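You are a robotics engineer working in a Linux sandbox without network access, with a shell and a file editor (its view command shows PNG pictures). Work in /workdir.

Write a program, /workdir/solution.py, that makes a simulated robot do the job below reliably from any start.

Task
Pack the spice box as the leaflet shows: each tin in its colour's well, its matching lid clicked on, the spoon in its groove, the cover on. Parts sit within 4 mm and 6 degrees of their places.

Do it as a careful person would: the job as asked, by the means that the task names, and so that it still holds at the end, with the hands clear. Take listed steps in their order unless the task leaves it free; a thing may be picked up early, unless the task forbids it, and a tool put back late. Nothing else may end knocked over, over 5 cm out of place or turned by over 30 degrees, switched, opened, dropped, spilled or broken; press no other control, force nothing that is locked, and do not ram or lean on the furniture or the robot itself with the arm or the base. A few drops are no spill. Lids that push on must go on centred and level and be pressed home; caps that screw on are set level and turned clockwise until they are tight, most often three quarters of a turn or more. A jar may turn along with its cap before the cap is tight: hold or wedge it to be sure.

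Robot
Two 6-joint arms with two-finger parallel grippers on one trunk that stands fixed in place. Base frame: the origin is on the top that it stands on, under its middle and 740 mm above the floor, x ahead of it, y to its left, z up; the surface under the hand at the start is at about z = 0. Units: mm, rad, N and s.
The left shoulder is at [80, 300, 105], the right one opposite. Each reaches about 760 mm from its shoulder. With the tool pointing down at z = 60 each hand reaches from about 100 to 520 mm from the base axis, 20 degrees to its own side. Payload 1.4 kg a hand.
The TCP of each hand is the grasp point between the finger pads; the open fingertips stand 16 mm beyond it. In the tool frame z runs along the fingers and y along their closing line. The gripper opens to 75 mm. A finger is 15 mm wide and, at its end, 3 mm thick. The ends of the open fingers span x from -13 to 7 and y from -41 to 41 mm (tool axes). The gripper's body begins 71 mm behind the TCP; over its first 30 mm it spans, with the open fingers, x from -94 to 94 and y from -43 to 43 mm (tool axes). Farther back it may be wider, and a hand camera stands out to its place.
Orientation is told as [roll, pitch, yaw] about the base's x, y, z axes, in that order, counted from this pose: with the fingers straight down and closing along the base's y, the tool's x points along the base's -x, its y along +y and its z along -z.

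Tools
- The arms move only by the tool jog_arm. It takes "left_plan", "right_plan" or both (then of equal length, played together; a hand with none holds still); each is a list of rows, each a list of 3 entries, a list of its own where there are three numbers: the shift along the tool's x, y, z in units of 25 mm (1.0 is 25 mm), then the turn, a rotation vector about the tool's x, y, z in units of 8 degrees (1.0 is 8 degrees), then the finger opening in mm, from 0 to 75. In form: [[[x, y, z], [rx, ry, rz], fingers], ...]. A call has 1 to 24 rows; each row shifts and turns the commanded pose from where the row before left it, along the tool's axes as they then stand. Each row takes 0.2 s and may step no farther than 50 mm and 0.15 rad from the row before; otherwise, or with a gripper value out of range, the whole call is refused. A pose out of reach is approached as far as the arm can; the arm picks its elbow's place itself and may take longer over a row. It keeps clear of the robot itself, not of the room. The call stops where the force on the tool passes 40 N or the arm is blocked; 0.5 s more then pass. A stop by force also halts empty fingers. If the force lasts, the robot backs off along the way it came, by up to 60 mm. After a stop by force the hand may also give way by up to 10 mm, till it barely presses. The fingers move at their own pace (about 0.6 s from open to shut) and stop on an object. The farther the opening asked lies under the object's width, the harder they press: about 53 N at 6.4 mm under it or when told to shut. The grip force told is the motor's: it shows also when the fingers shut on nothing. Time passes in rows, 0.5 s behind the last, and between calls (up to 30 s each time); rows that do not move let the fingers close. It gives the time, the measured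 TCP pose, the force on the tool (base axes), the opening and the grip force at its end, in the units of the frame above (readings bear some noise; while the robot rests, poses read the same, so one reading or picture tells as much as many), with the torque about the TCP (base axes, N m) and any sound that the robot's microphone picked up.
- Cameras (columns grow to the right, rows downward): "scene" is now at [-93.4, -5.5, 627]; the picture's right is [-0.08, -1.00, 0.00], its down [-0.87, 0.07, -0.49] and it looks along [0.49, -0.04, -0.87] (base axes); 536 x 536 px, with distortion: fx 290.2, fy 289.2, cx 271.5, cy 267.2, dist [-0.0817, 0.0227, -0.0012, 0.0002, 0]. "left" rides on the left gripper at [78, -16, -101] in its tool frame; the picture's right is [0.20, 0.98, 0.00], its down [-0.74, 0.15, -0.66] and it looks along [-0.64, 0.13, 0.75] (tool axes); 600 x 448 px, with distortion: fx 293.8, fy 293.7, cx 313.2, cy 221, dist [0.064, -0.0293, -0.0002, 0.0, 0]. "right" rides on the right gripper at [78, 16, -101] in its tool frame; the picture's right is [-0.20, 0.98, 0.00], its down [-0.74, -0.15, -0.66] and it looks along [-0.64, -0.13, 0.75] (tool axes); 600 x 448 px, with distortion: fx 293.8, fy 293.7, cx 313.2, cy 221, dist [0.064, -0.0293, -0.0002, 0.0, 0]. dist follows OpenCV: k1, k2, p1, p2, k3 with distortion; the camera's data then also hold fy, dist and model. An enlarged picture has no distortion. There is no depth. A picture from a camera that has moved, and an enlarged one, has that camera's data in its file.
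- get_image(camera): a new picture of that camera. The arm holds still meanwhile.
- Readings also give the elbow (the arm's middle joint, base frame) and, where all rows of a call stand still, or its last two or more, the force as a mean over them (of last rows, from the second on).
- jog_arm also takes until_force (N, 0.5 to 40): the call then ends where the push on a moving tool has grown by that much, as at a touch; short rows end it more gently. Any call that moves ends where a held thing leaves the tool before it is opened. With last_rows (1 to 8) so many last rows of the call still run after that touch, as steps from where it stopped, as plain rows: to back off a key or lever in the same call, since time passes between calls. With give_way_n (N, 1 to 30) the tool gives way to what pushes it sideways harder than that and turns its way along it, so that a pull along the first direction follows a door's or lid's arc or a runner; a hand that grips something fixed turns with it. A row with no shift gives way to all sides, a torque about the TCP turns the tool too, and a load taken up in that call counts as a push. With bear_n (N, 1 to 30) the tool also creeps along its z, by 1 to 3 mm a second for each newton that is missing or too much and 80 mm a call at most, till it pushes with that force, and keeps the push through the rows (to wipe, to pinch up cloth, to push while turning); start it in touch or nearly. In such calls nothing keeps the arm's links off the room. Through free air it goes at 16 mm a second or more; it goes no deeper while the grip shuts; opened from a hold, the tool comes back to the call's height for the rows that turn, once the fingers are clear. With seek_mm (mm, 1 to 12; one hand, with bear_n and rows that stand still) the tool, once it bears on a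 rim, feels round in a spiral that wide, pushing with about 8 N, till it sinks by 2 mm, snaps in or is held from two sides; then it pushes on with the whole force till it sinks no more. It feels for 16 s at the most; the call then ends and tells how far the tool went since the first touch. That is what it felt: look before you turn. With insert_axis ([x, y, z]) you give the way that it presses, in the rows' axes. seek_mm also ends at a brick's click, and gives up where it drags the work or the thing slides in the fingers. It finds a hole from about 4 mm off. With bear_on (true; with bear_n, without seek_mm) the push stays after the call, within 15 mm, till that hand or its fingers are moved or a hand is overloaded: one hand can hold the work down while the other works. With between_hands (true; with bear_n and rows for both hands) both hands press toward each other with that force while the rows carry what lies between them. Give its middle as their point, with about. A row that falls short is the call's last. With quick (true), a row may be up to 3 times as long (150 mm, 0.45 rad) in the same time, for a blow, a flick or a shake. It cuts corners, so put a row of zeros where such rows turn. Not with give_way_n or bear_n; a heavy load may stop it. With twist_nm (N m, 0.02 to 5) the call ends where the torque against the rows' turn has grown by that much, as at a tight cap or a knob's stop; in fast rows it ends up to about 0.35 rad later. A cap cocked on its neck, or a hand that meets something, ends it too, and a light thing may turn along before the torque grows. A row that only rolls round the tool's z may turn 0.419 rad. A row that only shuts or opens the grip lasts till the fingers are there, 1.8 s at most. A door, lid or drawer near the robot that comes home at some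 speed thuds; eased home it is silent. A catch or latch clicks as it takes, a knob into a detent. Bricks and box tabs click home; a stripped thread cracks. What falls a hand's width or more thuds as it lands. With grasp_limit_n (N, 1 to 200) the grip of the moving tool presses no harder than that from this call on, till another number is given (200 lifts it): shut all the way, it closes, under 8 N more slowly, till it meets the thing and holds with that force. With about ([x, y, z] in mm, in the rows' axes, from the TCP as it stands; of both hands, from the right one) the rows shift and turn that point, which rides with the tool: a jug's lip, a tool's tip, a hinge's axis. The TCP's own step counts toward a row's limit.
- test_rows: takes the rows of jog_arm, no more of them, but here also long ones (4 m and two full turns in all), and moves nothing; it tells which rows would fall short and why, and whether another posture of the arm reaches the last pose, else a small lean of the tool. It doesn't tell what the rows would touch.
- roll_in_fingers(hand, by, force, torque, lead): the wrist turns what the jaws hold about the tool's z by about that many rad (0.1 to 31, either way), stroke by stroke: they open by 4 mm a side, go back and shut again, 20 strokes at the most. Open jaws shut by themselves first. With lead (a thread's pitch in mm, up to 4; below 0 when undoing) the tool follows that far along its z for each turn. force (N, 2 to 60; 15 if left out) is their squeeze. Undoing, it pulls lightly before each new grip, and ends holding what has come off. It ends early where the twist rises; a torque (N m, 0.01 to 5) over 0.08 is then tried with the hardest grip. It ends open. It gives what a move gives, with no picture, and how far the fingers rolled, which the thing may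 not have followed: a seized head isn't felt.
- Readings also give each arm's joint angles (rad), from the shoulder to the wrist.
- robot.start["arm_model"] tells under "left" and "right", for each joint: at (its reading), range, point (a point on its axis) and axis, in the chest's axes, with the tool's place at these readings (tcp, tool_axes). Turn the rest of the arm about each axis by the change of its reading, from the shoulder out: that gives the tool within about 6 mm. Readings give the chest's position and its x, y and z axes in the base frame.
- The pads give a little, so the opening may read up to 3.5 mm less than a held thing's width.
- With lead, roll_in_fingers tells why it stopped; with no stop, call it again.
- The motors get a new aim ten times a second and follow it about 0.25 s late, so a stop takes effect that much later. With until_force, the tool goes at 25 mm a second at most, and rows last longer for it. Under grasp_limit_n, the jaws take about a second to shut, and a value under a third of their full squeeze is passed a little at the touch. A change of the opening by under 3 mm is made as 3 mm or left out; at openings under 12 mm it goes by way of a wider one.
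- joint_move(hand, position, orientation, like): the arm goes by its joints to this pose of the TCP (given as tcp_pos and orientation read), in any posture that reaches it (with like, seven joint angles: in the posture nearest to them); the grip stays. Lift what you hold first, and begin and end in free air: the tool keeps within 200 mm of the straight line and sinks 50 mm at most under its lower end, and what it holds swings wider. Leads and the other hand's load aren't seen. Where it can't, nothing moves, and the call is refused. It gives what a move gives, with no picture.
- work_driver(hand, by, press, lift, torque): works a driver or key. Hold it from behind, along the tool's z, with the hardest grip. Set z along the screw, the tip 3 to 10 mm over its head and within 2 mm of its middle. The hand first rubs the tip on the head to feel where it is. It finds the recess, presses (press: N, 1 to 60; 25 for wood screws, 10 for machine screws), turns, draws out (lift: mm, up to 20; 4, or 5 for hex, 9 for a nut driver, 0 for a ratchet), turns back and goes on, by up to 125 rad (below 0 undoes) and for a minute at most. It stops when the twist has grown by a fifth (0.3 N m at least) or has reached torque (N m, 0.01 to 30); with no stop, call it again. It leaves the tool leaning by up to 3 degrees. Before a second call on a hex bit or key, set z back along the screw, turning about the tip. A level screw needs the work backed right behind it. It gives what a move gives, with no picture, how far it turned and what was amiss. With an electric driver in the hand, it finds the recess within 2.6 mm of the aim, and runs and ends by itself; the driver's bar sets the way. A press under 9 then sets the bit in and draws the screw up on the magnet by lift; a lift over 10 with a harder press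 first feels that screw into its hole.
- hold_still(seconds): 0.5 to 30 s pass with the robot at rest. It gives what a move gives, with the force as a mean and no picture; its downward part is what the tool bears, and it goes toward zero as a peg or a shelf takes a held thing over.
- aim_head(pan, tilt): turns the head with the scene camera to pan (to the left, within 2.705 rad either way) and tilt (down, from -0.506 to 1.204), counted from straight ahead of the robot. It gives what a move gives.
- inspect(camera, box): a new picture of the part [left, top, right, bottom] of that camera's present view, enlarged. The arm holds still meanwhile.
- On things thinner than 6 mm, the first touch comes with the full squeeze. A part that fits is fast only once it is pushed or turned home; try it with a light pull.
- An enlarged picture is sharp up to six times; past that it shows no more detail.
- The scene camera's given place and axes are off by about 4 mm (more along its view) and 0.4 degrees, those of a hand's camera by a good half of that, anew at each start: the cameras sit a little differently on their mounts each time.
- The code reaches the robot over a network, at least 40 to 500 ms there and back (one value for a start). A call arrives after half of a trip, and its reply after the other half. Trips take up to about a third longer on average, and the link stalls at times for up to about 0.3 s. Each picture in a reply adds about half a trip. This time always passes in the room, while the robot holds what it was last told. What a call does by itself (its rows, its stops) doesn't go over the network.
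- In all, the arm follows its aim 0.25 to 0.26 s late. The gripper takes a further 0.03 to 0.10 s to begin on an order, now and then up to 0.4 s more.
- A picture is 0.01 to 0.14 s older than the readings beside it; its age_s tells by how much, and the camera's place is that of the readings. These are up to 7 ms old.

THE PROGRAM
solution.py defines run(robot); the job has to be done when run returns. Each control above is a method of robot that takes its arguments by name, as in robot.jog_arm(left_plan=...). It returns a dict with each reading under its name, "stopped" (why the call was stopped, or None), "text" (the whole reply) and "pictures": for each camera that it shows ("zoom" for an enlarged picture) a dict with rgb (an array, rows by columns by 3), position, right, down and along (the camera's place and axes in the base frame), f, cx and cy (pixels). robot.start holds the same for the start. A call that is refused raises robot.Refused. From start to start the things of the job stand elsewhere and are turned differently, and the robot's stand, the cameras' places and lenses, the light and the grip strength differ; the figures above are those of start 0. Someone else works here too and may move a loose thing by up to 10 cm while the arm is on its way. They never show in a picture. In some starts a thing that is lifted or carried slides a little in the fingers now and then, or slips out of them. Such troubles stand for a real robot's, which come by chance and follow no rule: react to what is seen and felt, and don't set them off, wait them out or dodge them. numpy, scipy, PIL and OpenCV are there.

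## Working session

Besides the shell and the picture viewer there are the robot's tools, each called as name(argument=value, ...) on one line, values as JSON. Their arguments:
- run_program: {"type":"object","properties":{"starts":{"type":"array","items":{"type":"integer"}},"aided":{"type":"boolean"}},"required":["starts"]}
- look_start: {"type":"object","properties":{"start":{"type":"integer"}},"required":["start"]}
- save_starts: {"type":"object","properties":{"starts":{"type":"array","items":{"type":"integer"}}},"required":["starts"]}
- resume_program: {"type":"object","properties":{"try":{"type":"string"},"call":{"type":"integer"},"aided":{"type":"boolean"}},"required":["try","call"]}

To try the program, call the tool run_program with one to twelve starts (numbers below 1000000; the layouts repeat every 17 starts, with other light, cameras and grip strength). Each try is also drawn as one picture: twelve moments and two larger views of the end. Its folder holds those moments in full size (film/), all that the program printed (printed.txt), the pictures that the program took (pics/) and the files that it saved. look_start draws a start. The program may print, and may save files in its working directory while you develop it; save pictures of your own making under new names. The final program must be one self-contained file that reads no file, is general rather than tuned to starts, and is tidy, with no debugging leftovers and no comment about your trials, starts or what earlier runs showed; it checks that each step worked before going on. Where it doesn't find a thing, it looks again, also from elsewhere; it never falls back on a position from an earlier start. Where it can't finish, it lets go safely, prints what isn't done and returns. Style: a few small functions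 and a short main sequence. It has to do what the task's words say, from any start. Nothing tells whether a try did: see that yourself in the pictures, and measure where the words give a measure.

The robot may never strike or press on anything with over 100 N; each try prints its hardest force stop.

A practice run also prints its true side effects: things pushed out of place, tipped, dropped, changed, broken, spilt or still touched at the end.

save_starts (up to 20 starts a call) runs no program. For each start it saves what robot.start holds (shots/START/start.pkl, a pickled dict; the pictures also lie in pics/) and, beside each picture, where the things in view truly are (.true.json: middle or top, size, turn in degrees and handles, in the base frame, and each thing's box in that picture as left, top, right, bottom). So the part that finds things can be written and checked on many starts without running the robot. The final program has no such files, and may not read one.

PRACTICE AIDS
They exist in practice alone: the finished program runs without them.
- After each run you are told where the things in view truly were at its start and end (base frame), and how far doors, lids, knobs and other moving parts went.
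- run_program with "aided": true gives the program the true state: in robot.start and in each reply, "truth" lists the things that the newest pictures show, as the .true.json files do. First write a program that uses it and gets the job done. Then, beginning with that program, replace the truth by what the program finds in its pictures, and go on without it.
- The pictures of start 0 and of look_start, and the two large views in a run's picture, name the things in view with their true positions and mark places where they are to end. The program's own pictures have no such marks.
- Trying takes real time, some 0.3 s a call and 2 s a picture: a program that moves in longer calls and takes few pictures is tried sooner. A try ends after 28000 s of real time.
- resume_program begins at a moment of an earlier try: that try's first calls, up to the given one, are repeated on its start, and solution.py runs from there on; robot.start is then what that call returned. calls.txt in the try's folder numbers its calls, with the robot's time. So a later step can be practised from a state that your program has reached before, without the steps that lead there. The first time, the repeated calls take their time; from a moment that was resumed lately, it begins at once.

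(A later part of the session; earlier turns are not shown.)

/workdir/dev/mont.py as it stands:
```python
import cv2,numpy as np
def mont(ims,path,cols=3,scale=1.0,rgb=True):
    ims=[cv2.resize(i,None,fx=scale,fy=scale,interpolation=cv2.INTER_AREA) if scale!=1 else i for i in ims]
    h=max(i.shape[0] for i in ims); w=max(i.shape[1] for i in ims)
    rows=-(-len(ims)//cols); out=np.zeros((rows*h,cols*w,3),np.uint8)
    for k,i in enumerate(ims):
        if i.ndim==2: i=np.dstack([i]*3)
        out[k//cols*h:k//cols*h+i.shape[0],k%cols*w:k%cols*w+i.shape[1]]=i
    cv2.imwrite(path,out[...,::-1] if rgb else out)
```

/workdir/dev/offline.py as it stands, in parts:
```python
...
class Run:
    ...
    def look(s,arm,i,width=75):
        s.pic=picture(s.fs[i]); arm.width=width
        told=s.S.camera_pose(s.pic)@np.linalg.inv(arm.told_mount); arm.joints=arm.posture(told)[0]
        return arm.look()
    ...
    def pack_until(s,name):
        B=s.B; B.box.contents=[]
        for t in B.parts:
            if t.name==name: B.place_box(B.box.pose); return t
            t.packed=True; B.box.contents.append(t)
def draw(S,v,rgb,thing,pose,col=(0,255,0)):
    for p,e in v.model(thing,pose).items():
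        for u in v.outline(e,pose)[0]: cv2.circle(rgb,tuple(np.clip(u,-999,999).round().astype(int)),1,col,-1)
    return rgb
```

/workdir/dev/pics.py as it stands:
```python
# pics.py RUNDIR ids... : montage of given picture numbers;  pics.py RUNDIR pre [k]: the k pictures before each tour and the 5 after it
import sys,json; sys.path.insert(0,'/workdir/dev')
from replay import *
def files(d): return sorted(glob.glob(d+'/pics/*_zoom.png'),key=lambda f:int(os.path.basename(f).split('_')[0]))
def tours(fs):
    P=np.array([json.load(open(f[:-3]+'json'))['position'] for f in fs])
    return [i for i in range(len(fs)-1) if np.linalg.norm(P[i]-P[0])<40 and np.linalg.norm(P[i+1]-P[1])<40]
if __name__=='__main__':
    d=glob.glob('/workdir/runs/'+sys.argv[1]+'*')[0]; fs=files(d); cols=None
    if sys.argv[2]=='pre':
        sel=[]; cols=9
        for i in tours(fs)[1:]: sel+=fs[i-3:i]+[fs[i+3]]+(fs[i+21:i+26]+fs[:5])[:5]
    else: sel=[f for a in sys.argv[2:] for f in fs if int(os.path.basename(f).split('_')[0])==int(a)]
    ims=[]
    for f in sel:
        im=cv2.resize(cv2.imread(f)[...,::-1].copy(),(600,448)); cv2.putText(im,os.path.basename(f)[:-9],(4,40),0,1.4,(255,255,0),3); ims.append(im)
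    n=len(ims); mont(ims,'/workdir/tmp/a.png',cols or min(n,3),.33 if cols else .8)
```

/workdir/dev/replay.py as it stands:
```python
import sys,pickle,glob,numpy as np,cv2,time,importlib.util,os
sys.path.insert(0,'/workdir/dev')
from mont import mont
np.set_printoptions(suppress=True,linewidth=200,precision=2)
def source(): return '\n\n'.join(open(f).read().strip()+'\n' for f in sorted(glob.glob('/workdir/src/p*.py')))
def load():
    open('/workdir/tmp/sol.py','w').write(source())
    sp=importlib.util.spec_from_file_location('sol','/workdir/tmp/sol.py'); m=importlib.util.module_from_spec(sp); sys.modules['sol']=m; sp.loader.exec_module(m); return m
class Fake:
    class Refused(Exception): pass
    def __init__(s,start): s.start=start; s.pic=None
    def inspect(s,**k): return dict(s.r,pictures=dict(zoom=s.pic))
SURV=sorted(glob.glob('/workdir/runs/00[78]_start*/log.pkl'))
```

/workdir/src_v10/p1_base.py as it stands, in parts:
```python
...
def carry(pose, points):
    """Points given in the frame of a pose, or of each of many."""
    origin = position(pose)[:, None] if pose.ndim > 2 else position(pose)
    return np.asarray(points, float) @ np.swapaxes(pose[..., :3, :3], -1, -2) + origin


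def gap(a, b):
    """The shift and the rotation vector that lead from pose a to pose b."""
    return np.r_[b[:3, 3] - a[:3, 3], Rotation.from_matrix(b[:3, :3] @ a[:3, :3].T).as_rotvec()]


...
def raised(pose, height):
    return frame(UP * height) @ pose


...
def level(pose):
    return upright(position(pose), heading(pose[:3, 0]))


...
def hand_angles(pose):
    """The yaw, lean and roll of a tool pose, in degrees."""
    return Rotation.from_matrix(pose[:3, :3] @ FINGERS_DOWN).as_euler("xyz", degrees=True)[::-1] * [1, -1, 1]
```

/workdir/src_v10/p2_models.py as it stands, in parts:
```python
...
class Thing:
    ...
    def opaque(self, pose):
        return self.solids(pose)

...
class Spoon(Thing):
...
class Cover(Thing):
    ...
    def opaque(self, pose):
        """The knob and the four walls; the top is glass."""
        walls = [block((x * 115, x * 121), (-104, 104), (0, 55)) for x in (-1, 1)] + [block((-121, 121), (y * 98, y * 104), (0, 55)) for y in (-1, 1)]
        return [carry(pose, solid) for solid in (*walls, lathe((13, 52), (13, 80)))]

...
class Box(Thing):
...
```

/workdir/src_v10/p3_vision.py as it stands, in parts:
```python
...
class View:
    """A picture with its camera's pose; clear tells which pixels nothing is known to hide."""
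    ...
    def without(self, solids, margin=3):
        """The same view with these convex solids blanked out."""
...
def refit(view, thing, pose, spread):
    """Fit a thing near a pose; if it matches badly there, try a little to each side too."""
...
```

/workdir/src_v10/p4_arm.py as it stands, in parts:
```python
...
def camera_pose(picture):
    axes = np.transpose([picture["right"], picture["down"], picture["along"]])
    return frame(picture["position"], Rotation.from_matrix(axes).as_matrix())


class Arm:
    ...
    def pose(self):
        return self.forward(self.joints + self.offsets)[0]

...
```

run_program(starts=[163,164,165,166,167,168,169,170])

```text
start 163: the program ran to its end; ended at 770 s after 704 calls; force stops 0; side effects: none; picture: runs/043_start163/film.png
truly, at the start (base frame, mm): spice box middle [389.0, 120.0, 14.0], turned -91.0 degrees; yellow turmeric tin middle [338.0, 270.0, 20.0], turned -96.0 degrees; black pepper tin middle [368.0, -400.0, 20.0], turned -91.0 degrees; red chilli tin middle [421.0, 399.0, 20.0], turned -92.0 degrees; green fennel tin middle [247.0, 267.0, 20.0], turned -84.0 degrees; white salt tin middle [433.0, -400.0, 20.0], turned -88.0 degrees; brown cumin tin middle [350.0, 347.0, 20.0], turned -94.0 degrees; orange sambar tin middle [200.0, -270.0, 20.0], turned -117.0 degrees; purple mustard tin middle [414.0, 290.0, 20.0], turned -91.0 degrees; blue dal tin middle [266.0, 400.0, 20.0], turned -52.0 degrees; spice spoon middle [570.0, 160.0, 10.0], turned -87.0 degrees; spice box cover middle [397.0, -238.0, 40.0], turned -92.0 degrees; yellow tin lid middle [213.0, 196.0, 12.0], turned -5.0 degrees; black tin lid middle [457.0, -61.0, 12.0], turned -13.0 degrees; red tin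 lid middle [484.0, 280.0, 12.0], turned -2.0 degrees; green tin lid middle [144.0, -137.0, 12.0], turned 7.0 degrees
truly, at the end (base frame, mm): spice box middle [389.0, 120.0, 14.0], turned -91.0 degrees; yellow turmeric tin middle [467.0, 179.0, 28.0], turned -147.0 degrees; black pepper tin middle [466.0, 118.0, 28.0], turned -4.0 degrees; red chilli tin middle [464.0, 59.0, 28.0], turned -162.0 degrees; white salt tin middle [405.0, 120.0, 28.0], turned 32.0 degrees; brown cumin tin middle [405.0, 59.0, 28.0], turned -134.0 degrees; purple mustard tin middle [345.0, 121.0, 28.0], turned -135.0 degrees; blue dal tin middle [344.0, 62.0, 28.0], turned -112.0 degrees; spice spoon middle [297.0, 122.0, 30.0], turned -91.0 degrees; spice box cover middle [390.0, 121.0, 56.0], turned -91.0 degrees; yellow tin lid middle [467.0, 179.0, 53.0], turned -3.0 degrees; black tin lid middle [466.0, 118.0, 53.0], turned 7.0 degrees; red tin lid middle [464.0, 59.0, 53.0], turned -32.0 degrees; green tin lid middle [407.0, 179.0, 53.0], turned 64.0 degrees; white tin lid middle [405.0, 120.0, 53.0], turned -36.0 degrees; brown tin lid middle [405.0, 59.0, 53.0], turned 46.0 degrees
The spice box is packed.

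start 164: the program ran to its end; ended at 879 s after 721 calls; force stops 0; side effects: none; picture: runs/043_start164/film.png
truly, at the start (base frame, mm): spice box middle [389.0, 104.0, 14.0], turned -90.0 degrees; yellow turmeric tin middle [357.0, 271.0, 20.0], turned -77.0 degrees; black pepper tin middle [339.0, -404.0, 20.0], turned -96.0 degrees; red chilli tin middle [432.0, 363.0, 20.0], turned -113.0 degrees; green fennel tin middle [234.0, 276.0, 20.0], turned -67.0 degrees; white salt tin middle [404.0, -397.0, 20.0], turned -87.0 degrees; brown cumin tin middle [341.0, 383.0, 20.0], turned -100.0 degrees; orange sambar tin middle [159.0, -267.0, 20.0], turned -119.0 degrees; purple mustard tin middle [424.0, 259.0, 20.0], turned -101.0 degrees; blue dal tin middle [259.0, 378.0, 20.0], turned -78.0 degrees; spice spoon middle [593.0, 173.0, 10.0], turned -104.0 degrees; spice box cover middle [408.0, -248.0, 40.0], turned -91.0 degrees; yellow tin lid middle [217.0, 177.0, 12.0], turned 0.0 degrees; black tin lid middle [454.0, -53.0, 12.0], turned -26.0 degrees; red tin lid middle [504.0, 267.0, 12.0], turned -5.0 degrees; green tin lid middle [121.0, -66.0, 12.0], turned -23.0 degrees
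truly, at the end (base frame, mm): spice box middle [390.0, 104.0, 14.0], turned -90.0 degrees; yellow turmeric tin middle [466.0, 165.0, 28.0], turned -121.0 degrees; black pepper tin middle [466.0, 104.0, 28.0], turned -69.0 degrees; red chilli tin middle [466.0, 45.0, 28.0], turned -153.0 degrees; white salt tin middle [407.0, 104.0, 28.0], turned 79.0 degrees; brown cumin tin middle [407.0, 43.0, 28.0], turned -148.0 degrees; purple mustard tin middle [346.0, 104.0, 28.0], turned -128.0 degrees; blue dal tin middle [347.0, 44.0, 28.0], turned -126.0 degrees; spice spoon middle [298.0, 103.0, 30.0], turned -90.0 degrees; spice box cover middle [389.0, 104.0, 56.0], turned -90.0 degrees; yellow tin lid middle [466.0, 165.0, 53.0], turned 10.0 degrees; black tin lid middle [466.0, 104.0, 53.0], turned -10.0 degrees; red tin lid middle [466.0, 45.0, 53.0], turned -29.0 degrees; green tin lid middle [406.0, 163.0, 53.0], turned 59.0 degrees; white tin lid middle [407.0, 104.0, 53.0], turned -32.0 degrees; brown tin lid middle [407.0, 43.0, 53.0], turned 51.0 degrees
Setback: the orange tin is not in the fingers.
The spice box is packed.

start 165: the program ran to its end; ended at 793 s after 757 calls; force stops 0; side effects: none; picture: runs/043_start165/film.png
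truly, at the start (base frame, mm): spice box middle [400.0, 118.0, 14.0], turned -87.0 degrees; yellow turmeric tin middle [354.0, 271.0, 20.0], turned -79.0 degrees; black pepper tin middle [337.0, -421.0, 20.0], turned -95.0 degrees; red chilli tin middle [428.0, 389.0, 20.0], turned -86.0 degrees; green fennel tin middle [232.0, 254.0, 20.0], turned -102.0 degrees; white salt tin middle [440.0, -386.0, 20.0], turned -82.0 degrees; brown cumin tin middle [349.0, 394.0, 20.0], turned -95.0 degrees; purple mustard tin middle [437.0, 281.0, 20.0], turned -109.0 degrees; blue dal tin middle [148.0, 251.0, 20.0], turned -75.0 degrees; spice spoon middle [601.0, 179.0, 10.0], turned -67.0 degrees; spice box cover middle [395.0, -229.0, 40.0], turned -94.0 degrees; yellow tin lid middle [191.0, 182.0, 12.0], turned 1.0 degrees; black tin lid middle [446.0, -43.0, 12.0], turned 33.0 degrees; red tin lid middle [510.0, 283.0, 12.0], turned 9.0 degrees; green tin lid middle [167.0, -85.0, 12.0], turned 2.0 degrees; white tin lid middle [510.0, 387.0, 12.0], turned -4.0 degrees
truly, at the end (base frame, mm): spice box middle [400.0, 119.0, 14.0], turned -87.0 degrees; yellow turmeric tin middle [473.0, 183.0, 28.0], turned -124.0 degrees; black pepper tin middle [477.0, 122.0, 28.0], turned 0.0 degrees; red chilli tin middle [479.0, 63.0, 28.0], turned -122.0 degrees; green fennel tin middle [413.0, 179.0, 28.0], turned -107.0 degrees; white salt tin middle [416.0, 119.0, 28.0], turned 22.0 degrees; brown cumin tin middle [419.0, 59.0, 28.0], turned -140.0 degrees; orange sambar tin middle [353.0, 177.0, 28.0], turned 54.0 degrees; purple mustard tin middle [356.0, 117.0, 28.0], turned -135.0 degrees; blue dal tin middle [360.0, 56.0, 28.0], turned -108.0 degrees; spice spoon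 middle [308.0, 114.0, 30.0], turned -87.0 degrees; spice box cover middle [400.0, 118.0, 56.0], turned -87.0 degrees; yellow tin lid middle [473.0, 183.0, 53.0], turned 13.0 degrees; black tin lid middle [477.0, 122.0, 53.0], turned 50.0 degrees; red tin lid middle [479.0, 63.0, 53.0], turned -11.0 degrees; green tin lid middle [413.0, 179.0, 53.0], turned 61.0 degrees
Setback: the black tin is not where it was.
The spice box is packed.

start 166: the program ran to its end; ended at 1061 s after 797 calls; force stops 0; side effects: none; picture: runs/043_start166/film.png
truly, at the start (base frame, mm): spice box middle [410.0, 98.0, 14.0], turned -89.0 degrees; yellow turmeric tin middle [339.0, 255.0, 20.0], turned -84.0 degrees; black pepper tin middle [345.0, -397.0, 20.0], turned -89.0 degrees; red chilli tin middle [414.0, 335.0, 20.0], turned -88.0 degrees; green fennel tin middle [258.0, 255.0, 20.0], turned -86.0 degrees; white salt tin middle [438.0, -396.0, 20.0], turned -80.0 degrees; brown cumin tin middle [340.0, 398.0, 20.0], turned -86.0 degrees; orange sambar tin middle [214.0, -416.0, 20.0], turned -110.0 degrees; purple mustard tin middle [436.0, 257.0, 20.0], turned -102.0 degrees; blue dal tin middle [177.0, 338.0, 20.0], turned -76.0 degrees; spice spoon middle [608.0, 176.0, 10.0], turned -92.0 degrees; spice box cover middle [407.0, -237.0, 40.0], turned -94.0 degrees; yellow tin lid middle [236.0, 171.0, 12.0], turned -21.0 degrees; black tin lid middle [431.0, -81.0, 12.0], turned -7.0 degrees; red tin lid middle [515.0, 258.0, 12.0], turned 16.0 degrees; green tin lid middle [95.0, -118.0, 12.0], turned 36.0 degrees
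truly, at the end (base frame, mm): spice box middle [410.0, 98.0, 14.0], turned -89.0 degrees; yellow turmeric tin middle [485.0, 160.0, 28.0], turned -125.0 degrees; black pepper tin middle [488.0, 100.0, 28.0], turned -5.0 degrees; red chilli tin middle [487.0, 40.0, 28.0], turned -120.0 degrees; green fennel tin middle [426.0, 158.0, 28.0], turned -73.0 degrees; white salt tin middle [427.0, 98.0, 28.0], turned 37.0 degrees; brown cumin tin middle [428.0, 39.0, 28.0], turned -138.0 degrees; purple mustard tin middle [367.0, 98.0, 28.0], turned -132.0 degrees; blue dal tin middle [367.0, 38.0, 28.0], turned -51.0 degrees; spice spoon middle [319.0, 97.0, 30.0], turned -89.0 degrees; spice box cover middle [409.0, 97.0, 56.0], turned -89.0 degrees; yellow tin lid middle [485.0, 160.0, 53.0], turned 7.0 degrees; black tin lid middle [488.0, 100.0, 53.0], turned 13.0 degrees; red tin lid middle [487.0, 40.0, 53.0], turned -9.0 degrees; green tin lid middle [426.0, 158.0, 53.0], turned 123.0 degrees; white tin lid middle [427.0, 98.0, 53.0], turned -76.0 degrees
Setback: the arm was stopped at the blue tin.
The spice box is packed.

start 167: the program ran to its end; ended at 995 s after 749 calls; force stops 0; side effects: none; picture: runs/043_start167/film.png
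truly, at the start (base frame, mm): spice box middle [404.0, 101.0, 14.0], turned -87.0 degrees; yellow turmeric tin middle [348.0, 274.0, 20.0], turned -101.0 degrees; black pepper tin middle [356.0, -398.0, 20.0], turned -85.0 degrees; red chilli tin middle [439.0, 375.0, 20.0], turned -85.0 degrees; green fennel tin middle [262.0, 265.0, 20.0], turned -89.0 degrees; white salt tin middle [426.0, -390.0, 20.0], turned -99.0 degrees; brown cumin tin middle [339.0, 359.0, 20.0], turned -82.0 degrees; orange sambar tin middle [260.0, -405.0, 20.0], turned -104.0 degrees; purple mustard tin middle [424.0, 290.0, 20.0], turned -94.0 degrees; blue dal tin middle [251.0, 352.0, 20.0], turned -58.0 degrees; spice spoon middle [578.0, 168.0, 10.0], turned -80.0 degrees; spice box cover middle [401.0, -243.0, 40.0], turned -89.0 degrees; yellow tin lid middle [190.0, 204.0, 12.0], turned 5.0 degrees; black tin lid middle [452.0, -77.0, 12.0], turned -10.0 degrees; red tin lid middle [503.0, 279.0, 12.0], turned 10.0 degrees; green tin lid middle [172.0, -180.0, 12.0], turned -11.0 degrees
truly, at the end (base frame, mm): spice box middle [404.0, 101.0, 14.0], turned -87.0 degrees; yellow turmeric tin middle [477.0, 166.0, 28.0], turned -142.0 degrees; black pepper tin middle [481.0, 106.0, 28.0], turned -59.0 degrees; red chilli tin middle [483.0, 46.0, 28.0], turned -125.0 degrees; white salt tin middle [421.0, 103.0, 28.0], turned -90.0 degrees; brown cumin tin middle [424.0, 43.0, 28.0], turned -116.0 degrees; orange sambar tin middle [358.0, 159.0, 28.0], turned 16.0 degrees; purple mustard tin middle [361.0, 99.0, 28.0], turned -135.0 degrees; blue dal tin middle [365.0, 39.0, 28.0], turned -107.0 degrees; spice spoon middle [312.0, 97.0, 30.0], turned -87.0 degrees; spice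 box cover middle [404.0, 101.0, 56.0], turned -87.0 degrees; yellow tin lid middle [477.0, 166.0, 53.0], turned -3.0 degrees; black tin lid middle [481.0, 106.0, 53.0], turned 8.0 degrees; red tin lid middle [483.0, 46.0, 53.0], turned -15.0 degrees; green tin lid middle [417.0, 163.0, 53.0], turned 37.0 degrees; white tin lid middle [421.0, 103.0, 53.0], turned -33.0 degrees
Setback: the black tin is not where it was.
The spice box is packed.

start 168: the program ran to its end; ended at 1193 s after 940 calls; force stops 0; side effects: none; picture: runs/043_start168/film.png
truly, at the start (base frame, mm): spice box middle [393.0, 93.0, 14.0], turned -95.0 degrees; yellow turmeric tin middle [367.0, 268.0, 20.0], turned -86.0 degrees; black pepper tin middle [347.0, -381.0, 20.0], turned -55.0 degrees; red chilli tin middle [427.0, 390.0, 20.0], turned -115.0 degrees; green fennel tin middle [262.0, 279.0, 20.0], turned -102.0 degrees; white salt tin middle [442.0, -379.0, 20.0], turned -90.0 degrees; brown cumin tin middle [347.0, 377.0, 20.0], turned -77.0 degrees; purple mustard tin middle [447.0, 259.0, 20.0], turned -86.0 degrees; blue dal tin middle [157.0, 239.0, 20.0], turned -83.0 degrees; spice spoon middle [609.0, 182.0, 10.0], turned -61.0 degrees; spice box cover middle [395.0, -219.0, 40.0], turned -88.0 degrees; yellow tin lid middle [195.0, 166.0, 12.0], turned 5.0 degrees; black tin lid middle [494.0, -63.0, 12.0], turned -6.0 degrees; red tin lid middle [525.0, 277.0, 12.0], turned 0.0 degrees; green tin lid middle [129.0, -101.0, 12.0], turned 38.0 degrees; white tin lid middle [519.0, 355.0, 12.0], turned -4.0 degrees
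truly, at the end (base frame, mm): spice box middle [393.0, 93.0, 14.0], turned -95.0 degrees; yellow turmeric tin middle [475.0, 147.0, 28.0], turned -90.0 degrees; black pepper tin middle [470.0, 87.0, 28.0], turned 83.0 degrees; red chilli tin middle [465.0, 27.0, 28.0], turned -160.0 degrees; green fennel tin middle [416.0, 151.0, 28.0], turned -123.0 degrees; white salt tin middle [410.0, 92.0, 28.0], turned -20.0 degrees; brown cumin tin middle [406.0, 31.0, 28.0], turned -131.0 degrees; orange sambar tin middle [356.0, 156.0, 28.0], turned 54.0 degrees; purple mustard tin middle [350.0, 96.0, 28.0], turned -126.0 degrees; blue dal tin middle [346.0, 36.0, 28.0], turned -118.0 degrees; spice spoon middle [301.0, 100.0, 30.0], turned -94.0 degrees; spice box cover middle [394.0, 92.0, 56.0], turned -95.0 degrees; yellow tin lid middle [475.0, 147.0, 53.0], turned 22.0 degrees; black tin lid middle [470.0, 87.0, 53.0], turned 2.0 degrees; red tin lid middle [465.0, 27.0, 53.0], turned -30.0 degrees; green tin lid middle [416.0, 151.0, 53.0], turned 101.0 degrees
Setback: the yellow tin is not in the fingers.
Setback: the white tin is not in the fingers.
Setback: the blue lid is not in the fingers.
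Setback: the cover is not in the fingers.
The spice box is packed.

start 169: the program ran to its end; ended at 957 s after 677 calls; force stops 0; side effects: none; picture: runs/043_start169/film.png
truly, at the start (base frame, mm): spice box middle [404.0, 126.0, 14.0], turned -89.0 degrees; yellow turmeric tin middle [370.0, 286.0, 20.0], turned -86.0 degrees; black pepper tin middle [354.0, -402.0, 20.0], turned -90.0 degrees; red chilli tin middle [439.0, 357.0, 20.0], turned -91.0 degrees; green fennel tin middle [275.0, 287.0, 20.0], turned -102.0 degrees; white salt tin middle [433.0, -397.0, 20.0], turned -85.0 degrees; brown cumin tin middle [352.0, 396.0, 20.0], turned -83.0 degrees; orange sambar tin middle [285.0, -402.0, 20.0], turned -71.0 degrees; purple mustard tin middle [444.0, 290.0, 20.0], turned -92.0 degrees; blue dal tin middle [278.0, 385.0, 20.0], turned -90.0 degrees; spice spoon middle [605.0, 167.0, 10.0], turned -76.0 degrees; spice box cover middle [390.0, -250.0, 40.0], turned -88.0 degrees; yellow tin lid middle [222.0, 173.0, 12.0], turned 31.0 degrees; black tin lid middle [450.0, -57.0, 12.0], turned 14.0 degrees; red tin lid middle [511.0, 281.0, 12.0], turned -6.0 degrees; green tin lid middle [128.0, -105.0, 12.0], turned -16.0 degrees
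truly, at the end (base frame, mm): spice box middle [404.0, 127.0, 14.0], turned -90.0 degrees; yellow turmeric tin middle [479.0, 188.0, 28.0], turned -138.0 degrees; black pepper tin middle [482.0, 128.0, 28.0], turned -98.0 degrees; red chilli tin middle [481.0, 67.0, 28.0], turned -122.0 degrees; white salt tin middle [420.0, 127.0, 28.0], turned 100.0 degrees; brown cumin tin middle [421.0, 67.0, 28.0], turned -122.0 degrees; orange sambar tin middle [361.0, 186.0, 28.0], turned -2.0 degrees; purple mustard tin middle [360.0, 127.0, 28.0], turned -147.0 degrees; blue dal tin middle [361.0, 67.0, 28.0], turned -133.0 degrees; spice spoon middle [312.0, 122.0, 30.0], turned -89.0 degrees; spice box cover middle [403.0, 127.0, 56.0], turned -89.0 degrees; yellow tin lid middle [479.0, 188.0, 53.0], turned 49.0 degrees; black tin lid middle [482.0, 128.0, 53.0], turned 29.0 degrees; red tin lid middle [481.0, 67.0, 53.0], turned -27.0 degrees; green tin lid middle [420.0, 187.0, 53.0], turned 58.0 degrees; white tin lid middle [420.0, 127.0, 53.0], turned -29.0 degrees
The spice box is packed.

start 170: the program ran to its end; ended at 761 s after 700 calls; force stops 0; side effects: none; picture: runs/043_start170/film.png
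truly, at the start (base frame, mm): spice box middle [394.0, 114.0, 14.0], turned -94.0 degrees; yellow turmeric tin middle [367.0, 268.0, 20.0], turned -83.0 degrees; black pepper tin middle [226.0, -306.0, 20.0], turned -65.0 degrees; red chilli tin middle [433.0, 364.0, 20.0], turned -85.0 degrees; green fennel tin middle [216.0, 248.0, 20.0], turned -75.0 degrees; white salt tin middle [433.0, -402.0, 20.0], turned -90.0 degrees; brown cumin tin middle [352.0, 364.0, 20.0], turned -77.0 degrees; orange sambar tin middle [169.0, -396.0, 20.0], turned -110.0 degrees; purple mustard tin middle [445.0, 290.0, 20.0], turned -82.0 degrees; blue dal tin middle [272.0, 338.0, 20.0], turned -82.0 degrees; spice spoon middle [607.0, 169.0, 10.0], turned -79.0 degrees; spice box cover middle [410.0, -254.0, 40.0], turned -91.0 degrees; yellow tin lid middle [174.0, 175.0, 12.0], turned -13.0 degrees; black tin lid middle [489.0, -47.0, 12.0], turned 21.0 degrees; red tin lid middle [522.0, 283.0, 12.0], turned 9.0 degrees; green tin lid middle [135.0, -82.0, 12.0], turned -20.0 degrees
truly, at the end (base frame, mm): spice box middle [394.0, 114.0, 14.0], turned -94.0 degrees; yellow turmeric tin middle [474.0, 169.0, 28.0], turned -84.0 degrees; black pepper tin middle [470.0, 109.0, 28.0], turned 40.0 degrees; red chilli tin middle [466.0, 49.0, 28.0], turned -123.0 degrees; white salt tin middle [410.0, 113.0, 28.0], turned -74.0 degrees; brown cumin tin middle [406.0, 52.0, 28.0], turned -123.0 degrees; purple mustard tin middle [350.0, 117.0, 28.0], turned -108.0 degrees; blue dal tin middle [345.0, 58.0, 28.0], turned -131.0 degrees; spice spoon middle [301.0, 123.0, 30.0], turned -94.0 degrees; spice box cover middle [393.0, 114.0, 56.0], turned -95.0 degrees; yellow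 tin lid middle [474.0, 169.0, 53.0], turned -3.0 degrees; black tin lid middle [470.0, 109.0, 53.0], turned 43.0 degrees; red tin lid middle [466.0, 49.0, 53.0], turned -13.0 degrees; green tin lid middle [414.0, 173.0, 53.0], turned 47.0 degrees; white tin lid middle [410.0, 113.0, 53.0], turned -27.0 degrees; brown tin lid middle [406.0, 52.0, 53.0], turned 22.0 degrees
The spice box is packed.
```

```bash
cd /workdir; cat dev/offline.py; ls runs/043_start169/pics | tail -24 | grep png; ls runs/043_start169/ runs/043_start169/film; cat dev/ends.py
```

```text
# offline.py: rebuild a Bench and the tours' views from the pictures of a plain run
import sys,json; sys.path.insert(0,'/workdir/dev')
from pics import *
def picture(f):
    p=json.load(open(f[:-3]+'json')); p['rgb']=cv2.imread(f)[...,::-1].copy(); return p
class Run:
    def __init__(s,S,run):
        s.S=S; s.d=glob.glob('/workdir/runs/'+run+'*')[0]; s.fs=files(s.d); s.tours=tours(s.fs)
        s.start=pickle.load(open('/workdir/shots/'+s.d.split('start')[-1]+'/start.pkl','rb')); s.B=B=S.Bench(s)
        B.clear_for=lambda a:None; B.tour=lambda: s.tour(0); B.survey()
    def inspect(s,**k): return dict(pictures=dict(zoom=s.pic))
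    def test_rows(s,**k): return dict(text='')
    def look(s,arm,i,width=75):
        s.pic=picture(s.fs[i]); arm.width=width
        told=s.S.camera_pose(s.pic)@np.linalg.inv(arm.told_mount); arm.joints=arm.posture(told)[0]
        return arm.look()
    def index(s,n): return [int(os.path.basename(f).split('_')[0]) for f in s.fs].index(n)
    def tour(s,k):
        arms=[s.B.left]*10+[s.B.right]*11
        return [(a,s.look(a,s.tours[k]+j),a.joints) for j,a in enumerate(arms)]
    def pack_until(s,name):
        B=s.B; B.box.contents=[]
        for t in B.parts:
            if t.name==name: B.place_box(B.box.pose); return t
            t.packed=True; B.box.contents.append(t)
def draw(S,v,rgb,thing,pose,col=(0,255,0)):
    for p,e in v.model(thing,pose).items():
        for u in v.outline(e,pose)[0]: cv2.circle(rgb,tuple(np.clip(u,-999,999).round().astype(int)),1,col,-1)
    return rgb
689_zoom.png
692_zoom.png
701_zoom.png
703_zoom.png
705_zoom.png
707_zoom.png
709_zoom.png
712_zoom.png
715_zoom.png
717_zoom.png
720_zoom.png
727_zoom.png
runs/043_start169/:
calls.txt
film
film.png
pics
printed.txt
solution.py

runs/043_start169/film:
00_0s.png
01_42s.png
02_67s.png
03_138s.png
04_177s.png
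05_247s.png
06_307s.png
07_423s.png
08_525s.png
09_722s.png
10_845s.png
11_957s.png
# ends.py RUNGLOB : the program's last picture of the box before the cover + the last picture
import sys; sys.path.insert(0,'/workdir/dev')
from replay import *
ims=[]
for d in sorted(glob.glob('/workdir/runs/'+sys.argv[1]+'*')):
    f=sorted(glob.glob(d+'/pics/*_zoom.png'),key=lambda f:int(os.path.basename(f).split('_')[0]))[-1]
    im=cv2.imread(f)[...,::-1].copy(); cv2.putText(im,d[-3:],(4,24),0,.9,(255,255,255),2); ims.append(im)
mont(ims,'/workdir/tmp/a.png',4,.6)
```

save_starts(starts=[163,164,165,166,167,168,169,170])

```text
shots/163: start.pkl, pics/000_scene.true.json, pics/000_right.true.json, pics/000_left.true.json
shots/164: start.pkl, pics/000_scene.true.json, pics/000_right.true.json, pics/000_left.true.json
shots/165: start.pkl, pics/000_scene.true.json, pics/000_right.true.json, pics/000_left.true.json
shots/166: start.pkl, pics/000_scene.true.json, pics/000_right.true.json, pics/000_left.true.json
shots/167: start.pkl, pics/000_scene.true.json, pics/000_right.true.json, pics/000_left.true.json
shots/168: start.pkl, pics/000_scene.true.json, pics/000_right.true.json, pics/000_left.true.json
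shots/169: start.pkl, pics/000_scene.true.json, pics/000_right.true.json, pics/000_left.true.json
shots/170: start.pkl, pics/000_scene.true.json, pics/000_right.true.json, pics/000_left.true.json
```

View /workdir/runs/043_start169/film.png

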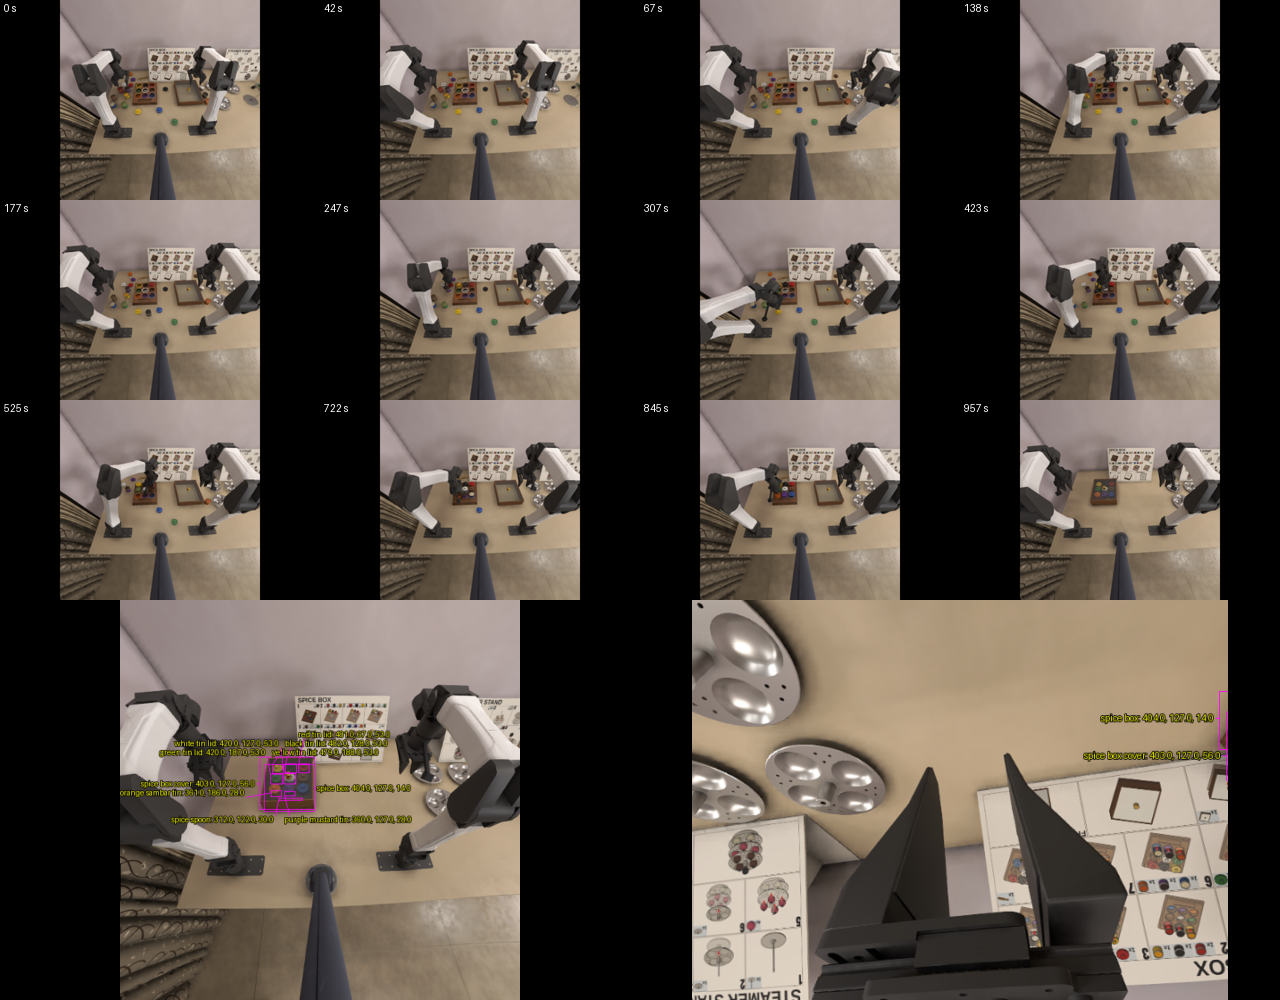

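```bash
cd /workdir && cat dev/replay.py | head -30; cat > tmp/tsp.py <<'E'
import sys; sys.path.insert(0,'/workdir/dev')
from offline import *
cv2.setNumThreads(1)
S=load(); inv=np.linalg.inv
for run in sys.argv[1:]:
    R=Run(S,run); B=R.B; t=R.pack_until('spoon'); arm=B.left; out=[]
    for i in range(len(R.fs)-45,len(R.fs)):
        p=json.load(open(R.fs[i][:-3]+'json'))
        if p['f']<500: continue
        told=S.camera_pose(p)@inv(arm.told_mount); loc=S.carry(inv(B.box.pose),told[:3,3])
        if abs(loc[0]+92)<25 and abs(loc[1])<30 and abs(S.hand_angles(told)[0]+90)<20:
            v=R.look(arm,i,14); out.append((i,v,arm.pose,R.pic['rgb']))
    v=R.look(arm,out[-1][0],20); out[-1]=(out[-1][0],v,*out[-1][2:])
    pickle.dump(dict(box=B.box.pose,shots=[(i,v.__dict__,h,rgb) for i,v,h,rgb in out]),open(f'/workdir/tmp/sp_{run[-3:]}.pkl','wb'))
    print(run,[(os.path.basename(R.fs[i])[:4],S.carry(inv(B.box.pose),h[:3,3]).round(1).tolist()) for i,v,h,_ in out],flush=True)
E
(python tmp/tsp.py 043_start16{3,4,5,6} > tmp/r1.txt 2>&1 & python tmp/tsp.py 043_start16{7,8,9} 043_start170 > tmp/r2.txt 2>&1; wait); cat tmp/r1.txt tmp/r2.txt
```

```text
import sys,pickle,glob,numpy as np,cv2,time,importlib.util,os
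sys.path.insert(0,'/workdir/dev')
from mont import mont
np.set_printoptions(suppress=True,linewidth=200,precision=2)
def source(): return '\n\n'.join(open(f).read().strip()+'\n' for f in sorted(glob.glob('/workdir/src/p*.py')))
def load():
    open('/workdir/tmp/sol.py','w').write(source())
    sp=importlib.util.spec_from_file_location('sol','/workdir/tmp/sol.py'); m=importlib.util.module_from_spec(sp); sys.modules['sol']=m; sp.loader.exec_module(m); return m
class Fake:
    class Refused(Exception): pass
    def __init__(s,start): s.start=start; s.pic=None
    def inspect(s,**k): return dict(s.r,pictures=dict(zoom=s.pic))
SURV=sorted(glob.glob('/workdir/runs/00[78]_start*/log.pkl'))
043_start163 [('690_', [-93.6, 6.1, 91.1]), ('692_', [-92.6, 5.6, 66.6]), ('694_', [-91.5, 5.0, 60.4]), ('701_', [-90.3, 3.6, 94.5])]
043_start164 [('711_', [-93.3, 6.1, 89.3]), ('713_', [-95.9, 5.9, 67.7]), ('716_', [-94.5, 6.3, 58.2]), ('722_', [-93.5, 6.4, 90.6])]
043_start165 [('747_', [-91.8, 8.5, 85.5]), ('749_', [-93.7, 8.9, 65.0]), ('751_', [-93.9, 8.9, 55.6]), ('753_', [-93.3, 8.1, 56.0]), ('759_', [-91.4, 7.0, 88.8])]
043_start166 [('791_', [-89.5, 6.3, 91.1]), ('793_', [-93.4, 7.7, 70.4]), ('795_', [-92.1, 6.6, 59.7]), ('801_', [-91.0, 7.0, 90.9])]
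043_start167 [('740_', [-92.5, 13.2, 84.4]), ('742_', [-96.7, 10.6, 61.6]), ('744_', [-95.5, 9.9, 54.1]), ('746_', [-93.0, 8.8, 54.3]), ('752_', [-92.0, 8.2, 90.8])]
043_start168 [('874_', [-92.8, 10.1, 91.0]), ('877_', [-95.2, 8.4, 66.9]), ('879_', [-95.8, 7.1, 57.5]), ('885_', [-94.2, 7.5, 91.6])]
043_start169 [('664_', [-91.3, 6.4, 87.4]), ('666_', [-94.9, 6.4, 67.8]), ('668_', [-92.8, 6.3, 56.8]), ('670_', [-94.0, 6.7, 54.5]), ('677_', [-92.8, 4.5, 89.6])]
043_start170 [('685_', [-88.7, 3.9, 90.3]), ('687_', [-89.1, 8.1, 70.9]), ('689_', [-90.9, 8.2, 61.2]), ('692_', [-90.0, 7.4, 58.7]), ('698_', [-88.9, 10.7, 94.5])]
```

```bash
cd /workdir && cat > tmp/tsp2.py <<'E'
import sys; sys.path.insert(0,'/workdir/dev')
from offline import *
cv2.setNumThreads(1)
S=load(); inv=np.linalg.inv
TR={163:.4,164:-1,165:-.2,166:.6,167:.8,168:-1,169:-4.2,170:2.6}
ims=[]
for k in TR:
    D=pickle.load(open(f'/workdir/tmp/sp_{k}.pkl','rb')); box=S.Box(); box.pose=D['box']; t=S.Spoon()
    box.contents=[K(c) for c in S.WELLS for K in (S.Tin,S.Lid)]
    def place(p):
        box.pose=p
        for c in box.contents: c.pose=p@c.seat
    place(box.pose); hold=None; print(k,'truth dy',TR[k])
    for n,(i,d,hand,rgb) in enumerate(D['shots']):
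        v=S.View.__new__(S.View); v.__dict__=d
        if n<len(D['shots'])-1:
            if hold is None: hold=inv(hand)@S.raised(box.pose@t.seat,45)
            F=S.refit(v,t,hand@hold,t.give); hold=inv(hand)@F.pose
            b=S.refit(v.without(t.opaque(F.pose)),box,S.level(box.pose),(3,3,2,.3,.3,.5)); place(b.pose)
        else:
            F=S.refit(v,t,box.pose@t.seat,(2,)*6); b=S.refit(v.without(t.opaque(F.pose)),box,box.pose,(2,2,2,.3,.3,.5))
        g=S.gap(t.seat,inv(b.pose)@F.pose); print('   ',g[:3].round(1),np.degrees(g[3:]).round(1),f'{F.share:.2f}/{F.count} box {b.share:.2f}/{b.count}',b.pose[:3,3].round(1),'hold',hold[:3,3].round(1))
        if k in(169,170,165) and n>=len(D['shots'])-2:
            im=draw(S,v,draw(S,v,rgb.copy(),t,F.pose),box,b.pose,(0,255,255)); cv2.putText(im,f"{k}",(4,20),0,.7,(255,255,255),2); ims.append(im)
mont(ims,'/workdir/tmp/a.png',2,1)
E
python tmp/tsp2.py
```

```text
163 truth dy 0.4
    [-0.8  1.7 45.8] [1.1 0.4 0.7] 0.83/132 box 0.98/55 [388.  126.2   2.2] hold [ 8.7 -0.7 22.9]
    [-1.8 -0.3 22. ] [ 0.1  1.4 -0.3] 0.86/137 box 0.90/62 [389.5 127.9   2.3] hold [ 8.6 -1.1 22.5]
    [ 0.1 -1.  15.3] [-0.4 -0.4  0.1] 0.86/137 box 0.88/68 [389.7 127.8   3.1] hold [ 8.7 -1.  22.6]
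    [-0.2 -0.5  0.5] [-0.1  0.7 -0.2] 0.86/137 box 0.99/80 [388.5 127.    3.7] hold [ 8.7 -1.  22.6]
164 truth dy -1
    [ 1.9  0.1 44.2] [ 0.3  0.3 -0.1] 0.85/134 box 0.95/53 [376.9  94.9  -4.2] hold [ 9.4  0.5 24.1]
    [-0.9  0.2 22.9] [-0.2 -0.4 -0.4] 0.84/132 box 0.86/61 [376.8  95.1  -5. ] hold [ 9.4  0.4 23.9]
    [-0.5 -0.5 13.8] [ 0.2  0.7 -0.3] 0.92/146 box 0.83/69 [377.9  96.4  -4.2] hold [ 9.3  0.4 24. ]
    [ 0.6 -0.9  0.1] [-0.2  0.8 -0.1] 0.92/162 box 0.98/84 [378.1  96.5  -4.4] hold [ 9.3  0.4 24. ]
165 truth dy -0.2
    [ 1.1  1.3 42.6] [0.4 0.1 0.3] 0.90/139 box 1.00/60 [401.  103.3  -0.8] hold [ 5.5  0.3 22.6]
    [-0.8  1.6 22.8] [0.4 0.3 0.2] 0.87/134 box 0.97/72 [401.7 103.   -0.8] hold [ 5.4  0.4 22.9]
    [-1.3  1.  13.3] [ 0.2  0.5 -0.1] 0.90/138 box 0.96/79 [402.1 103.5   0. ] hold [ 5.3  0.3 23. ]
    [-1.  -0.1 13.9] [-0.   0.4 -0.1] 0.90/140 box 0.94/78 [402.5 104.   -0. ] hold [ 5.3  0.3 23. ]
    [-0.3 -0.3 -0.1] [-0.2  0.5 -0.2] 0.95/173 box 0.96/100 [401.3 103.   -0.7] hold [ 5.3  0.3 23. ]
166 truth dy 0.6
    [ 3.7 -1.5 45. ] [-0.3  1.9  0.4] 0.78/124 box 1.00/58 [404.7  85.8  -1.3] hold [ 9.2 -0.  24.5]
    [-0.1  0.3 24.5] [-0.3 -0.1 -0.2] 0.81/129 box 0.97/67 [405.3  85.4  -1.4] hold [ 9.1 -0.2 24.5]
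    [-0.6 -0.4 15.9] [-1.8  0.5  0.4] 0.85/135 box 0.93/75 [406.8  86.2  -1.7] hold [ 9.8 -0.  22.9]
    [1.1 0.6 0.3] [-0.2  1.2  0.3] 0.87/153 box 0.99/83 [405.8  86.6  -0.8] hold [ 9.8 -0.  22.9]
167 truth dy 0.8
    [ 1.2  5.7 41.4] [ 0.4 -0.3  0.7] 0.88/137 box 0.98/62 [395.9  95.2  -0.2] hold [ 6.1 -0.  22.2]
    [-3.2  2.7 19. ] [0.6 1.  0.1] 0.86/132 box 0.95/80 [396.3  95.4   0.3] hold [ 6.1 -0.1 22.2]
    [-2.3  1.5 11.5] [ 0.   0.2 -0.6] 0.86/134 box 0.96/80 [396.8  95.6   0.7] hold [ 6.1 -0.2 22.1]
    [ 0.3  0.4 11.8] [-0.2 -0.4 -0.2] 0.88/136 box 0.96/80 [397.   95.6   0.4] hold [ 5.9 -0.1 22.2]
    [ 0.4 -0.2 -0.3] [-0.3  0.4 -0.1] 0.95/172 box 1.00/87 [396.2  95.8   0.3] hold [ 5.9 -0.1 22.2]
168 truth dy -1
    [ 2.1  2.3 46.9] [0.1 0.6 0.5] 0.87/137 box 0.98/58 [379.6  92.8  -1.5] hold [ 8.2  0.1 23.4]
    [-0.6  0.6 23. ] [-0.2  0.2  0.1] 0.85/135 box 0.97/72 [379.2  93.   -2.4] hold [ 8.2  0.1 23.4]
    [-1.2 -0.7 13.9] [-0.3  0.2 -0.1] 0.85/134 box 0.95/80 [379.3  93.   -2.3] hold [ 8.1  0.1 23.5]
    [-0.3 -0.7 -0.3] [-0.3  0.6  0. ] 0.95/169 box 0.99/87 [379.5  92.8  -2.2] hold [ 8.1  0.1 23.5]
169 truth dy -4.2
    [ 2.   0.9 43.4] [1.9 0.5 0.1] 0.83/130 box 0.95/52 [401.9 109.7  -2.1] hold [ 9.6  0.2 22. ]
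    [-2.4 -0.4 24.9] [ 0.1  0.2 -0.3] 0.88/140 box 0.89/64 [402.6 110.6  -3.1] hold [ 9.6 -0.  21.8]
    [-0.9 -1.2 14.1] [-1.4  0.3  0.1] 0.85/134 box 0.89/74 [403.4 110.9  -2.6] hold [ 9.5 -0.  21.9]
    [-1.3  0.8 11.2] [0.  0.2 0.1] 0.89/140 box 0.90/76 [402.4 109.3  -2.2] hold [ 9.5 -0.1 21.9]
    [-0.5 -1.4  0.6] [ 0.   0.7 -0. ] 0.89/134 box 0.97/77 [402.1 109.8  -2.3] hold [ 9.5 -0.1 21.9]
170 truth dy 2.6
    [ 2.7 -2.3 43.7] [ 0.2  1.2 -0.2] 0.88/140 box 0.98/53 [381.9  95.4   2. ] hold [ 8.2 -0.3 23.5]
    [ 0.6  0.7 24.5] [-0.3  0.8  0.1] 0.88/140 box 0.98/64 [383.6  96.7   1.3] hold [ 8.  -0.5 23.7]
    [-0.6  1.2 15.1] [-0.2  0.6  0.1] 0.89/143 box 0.95/80 [383.2  96.1   1.7] hold [ 8.  -0.5 23.7]
    [ 0.1  1.1 13.2] [-0.4  1.3  0.1] 0.90/144 box 0.93/77 [383.2  95.6   1.5] hold [ 8.1 -0.6 23.6]
    [-0.7  1.9  0. ] [-0.2  0.3 -0.1] 0.94/167 box 0.95/100 [383.3  96.8   1.8] hold [ 8.1 -0.6 23.6]
```

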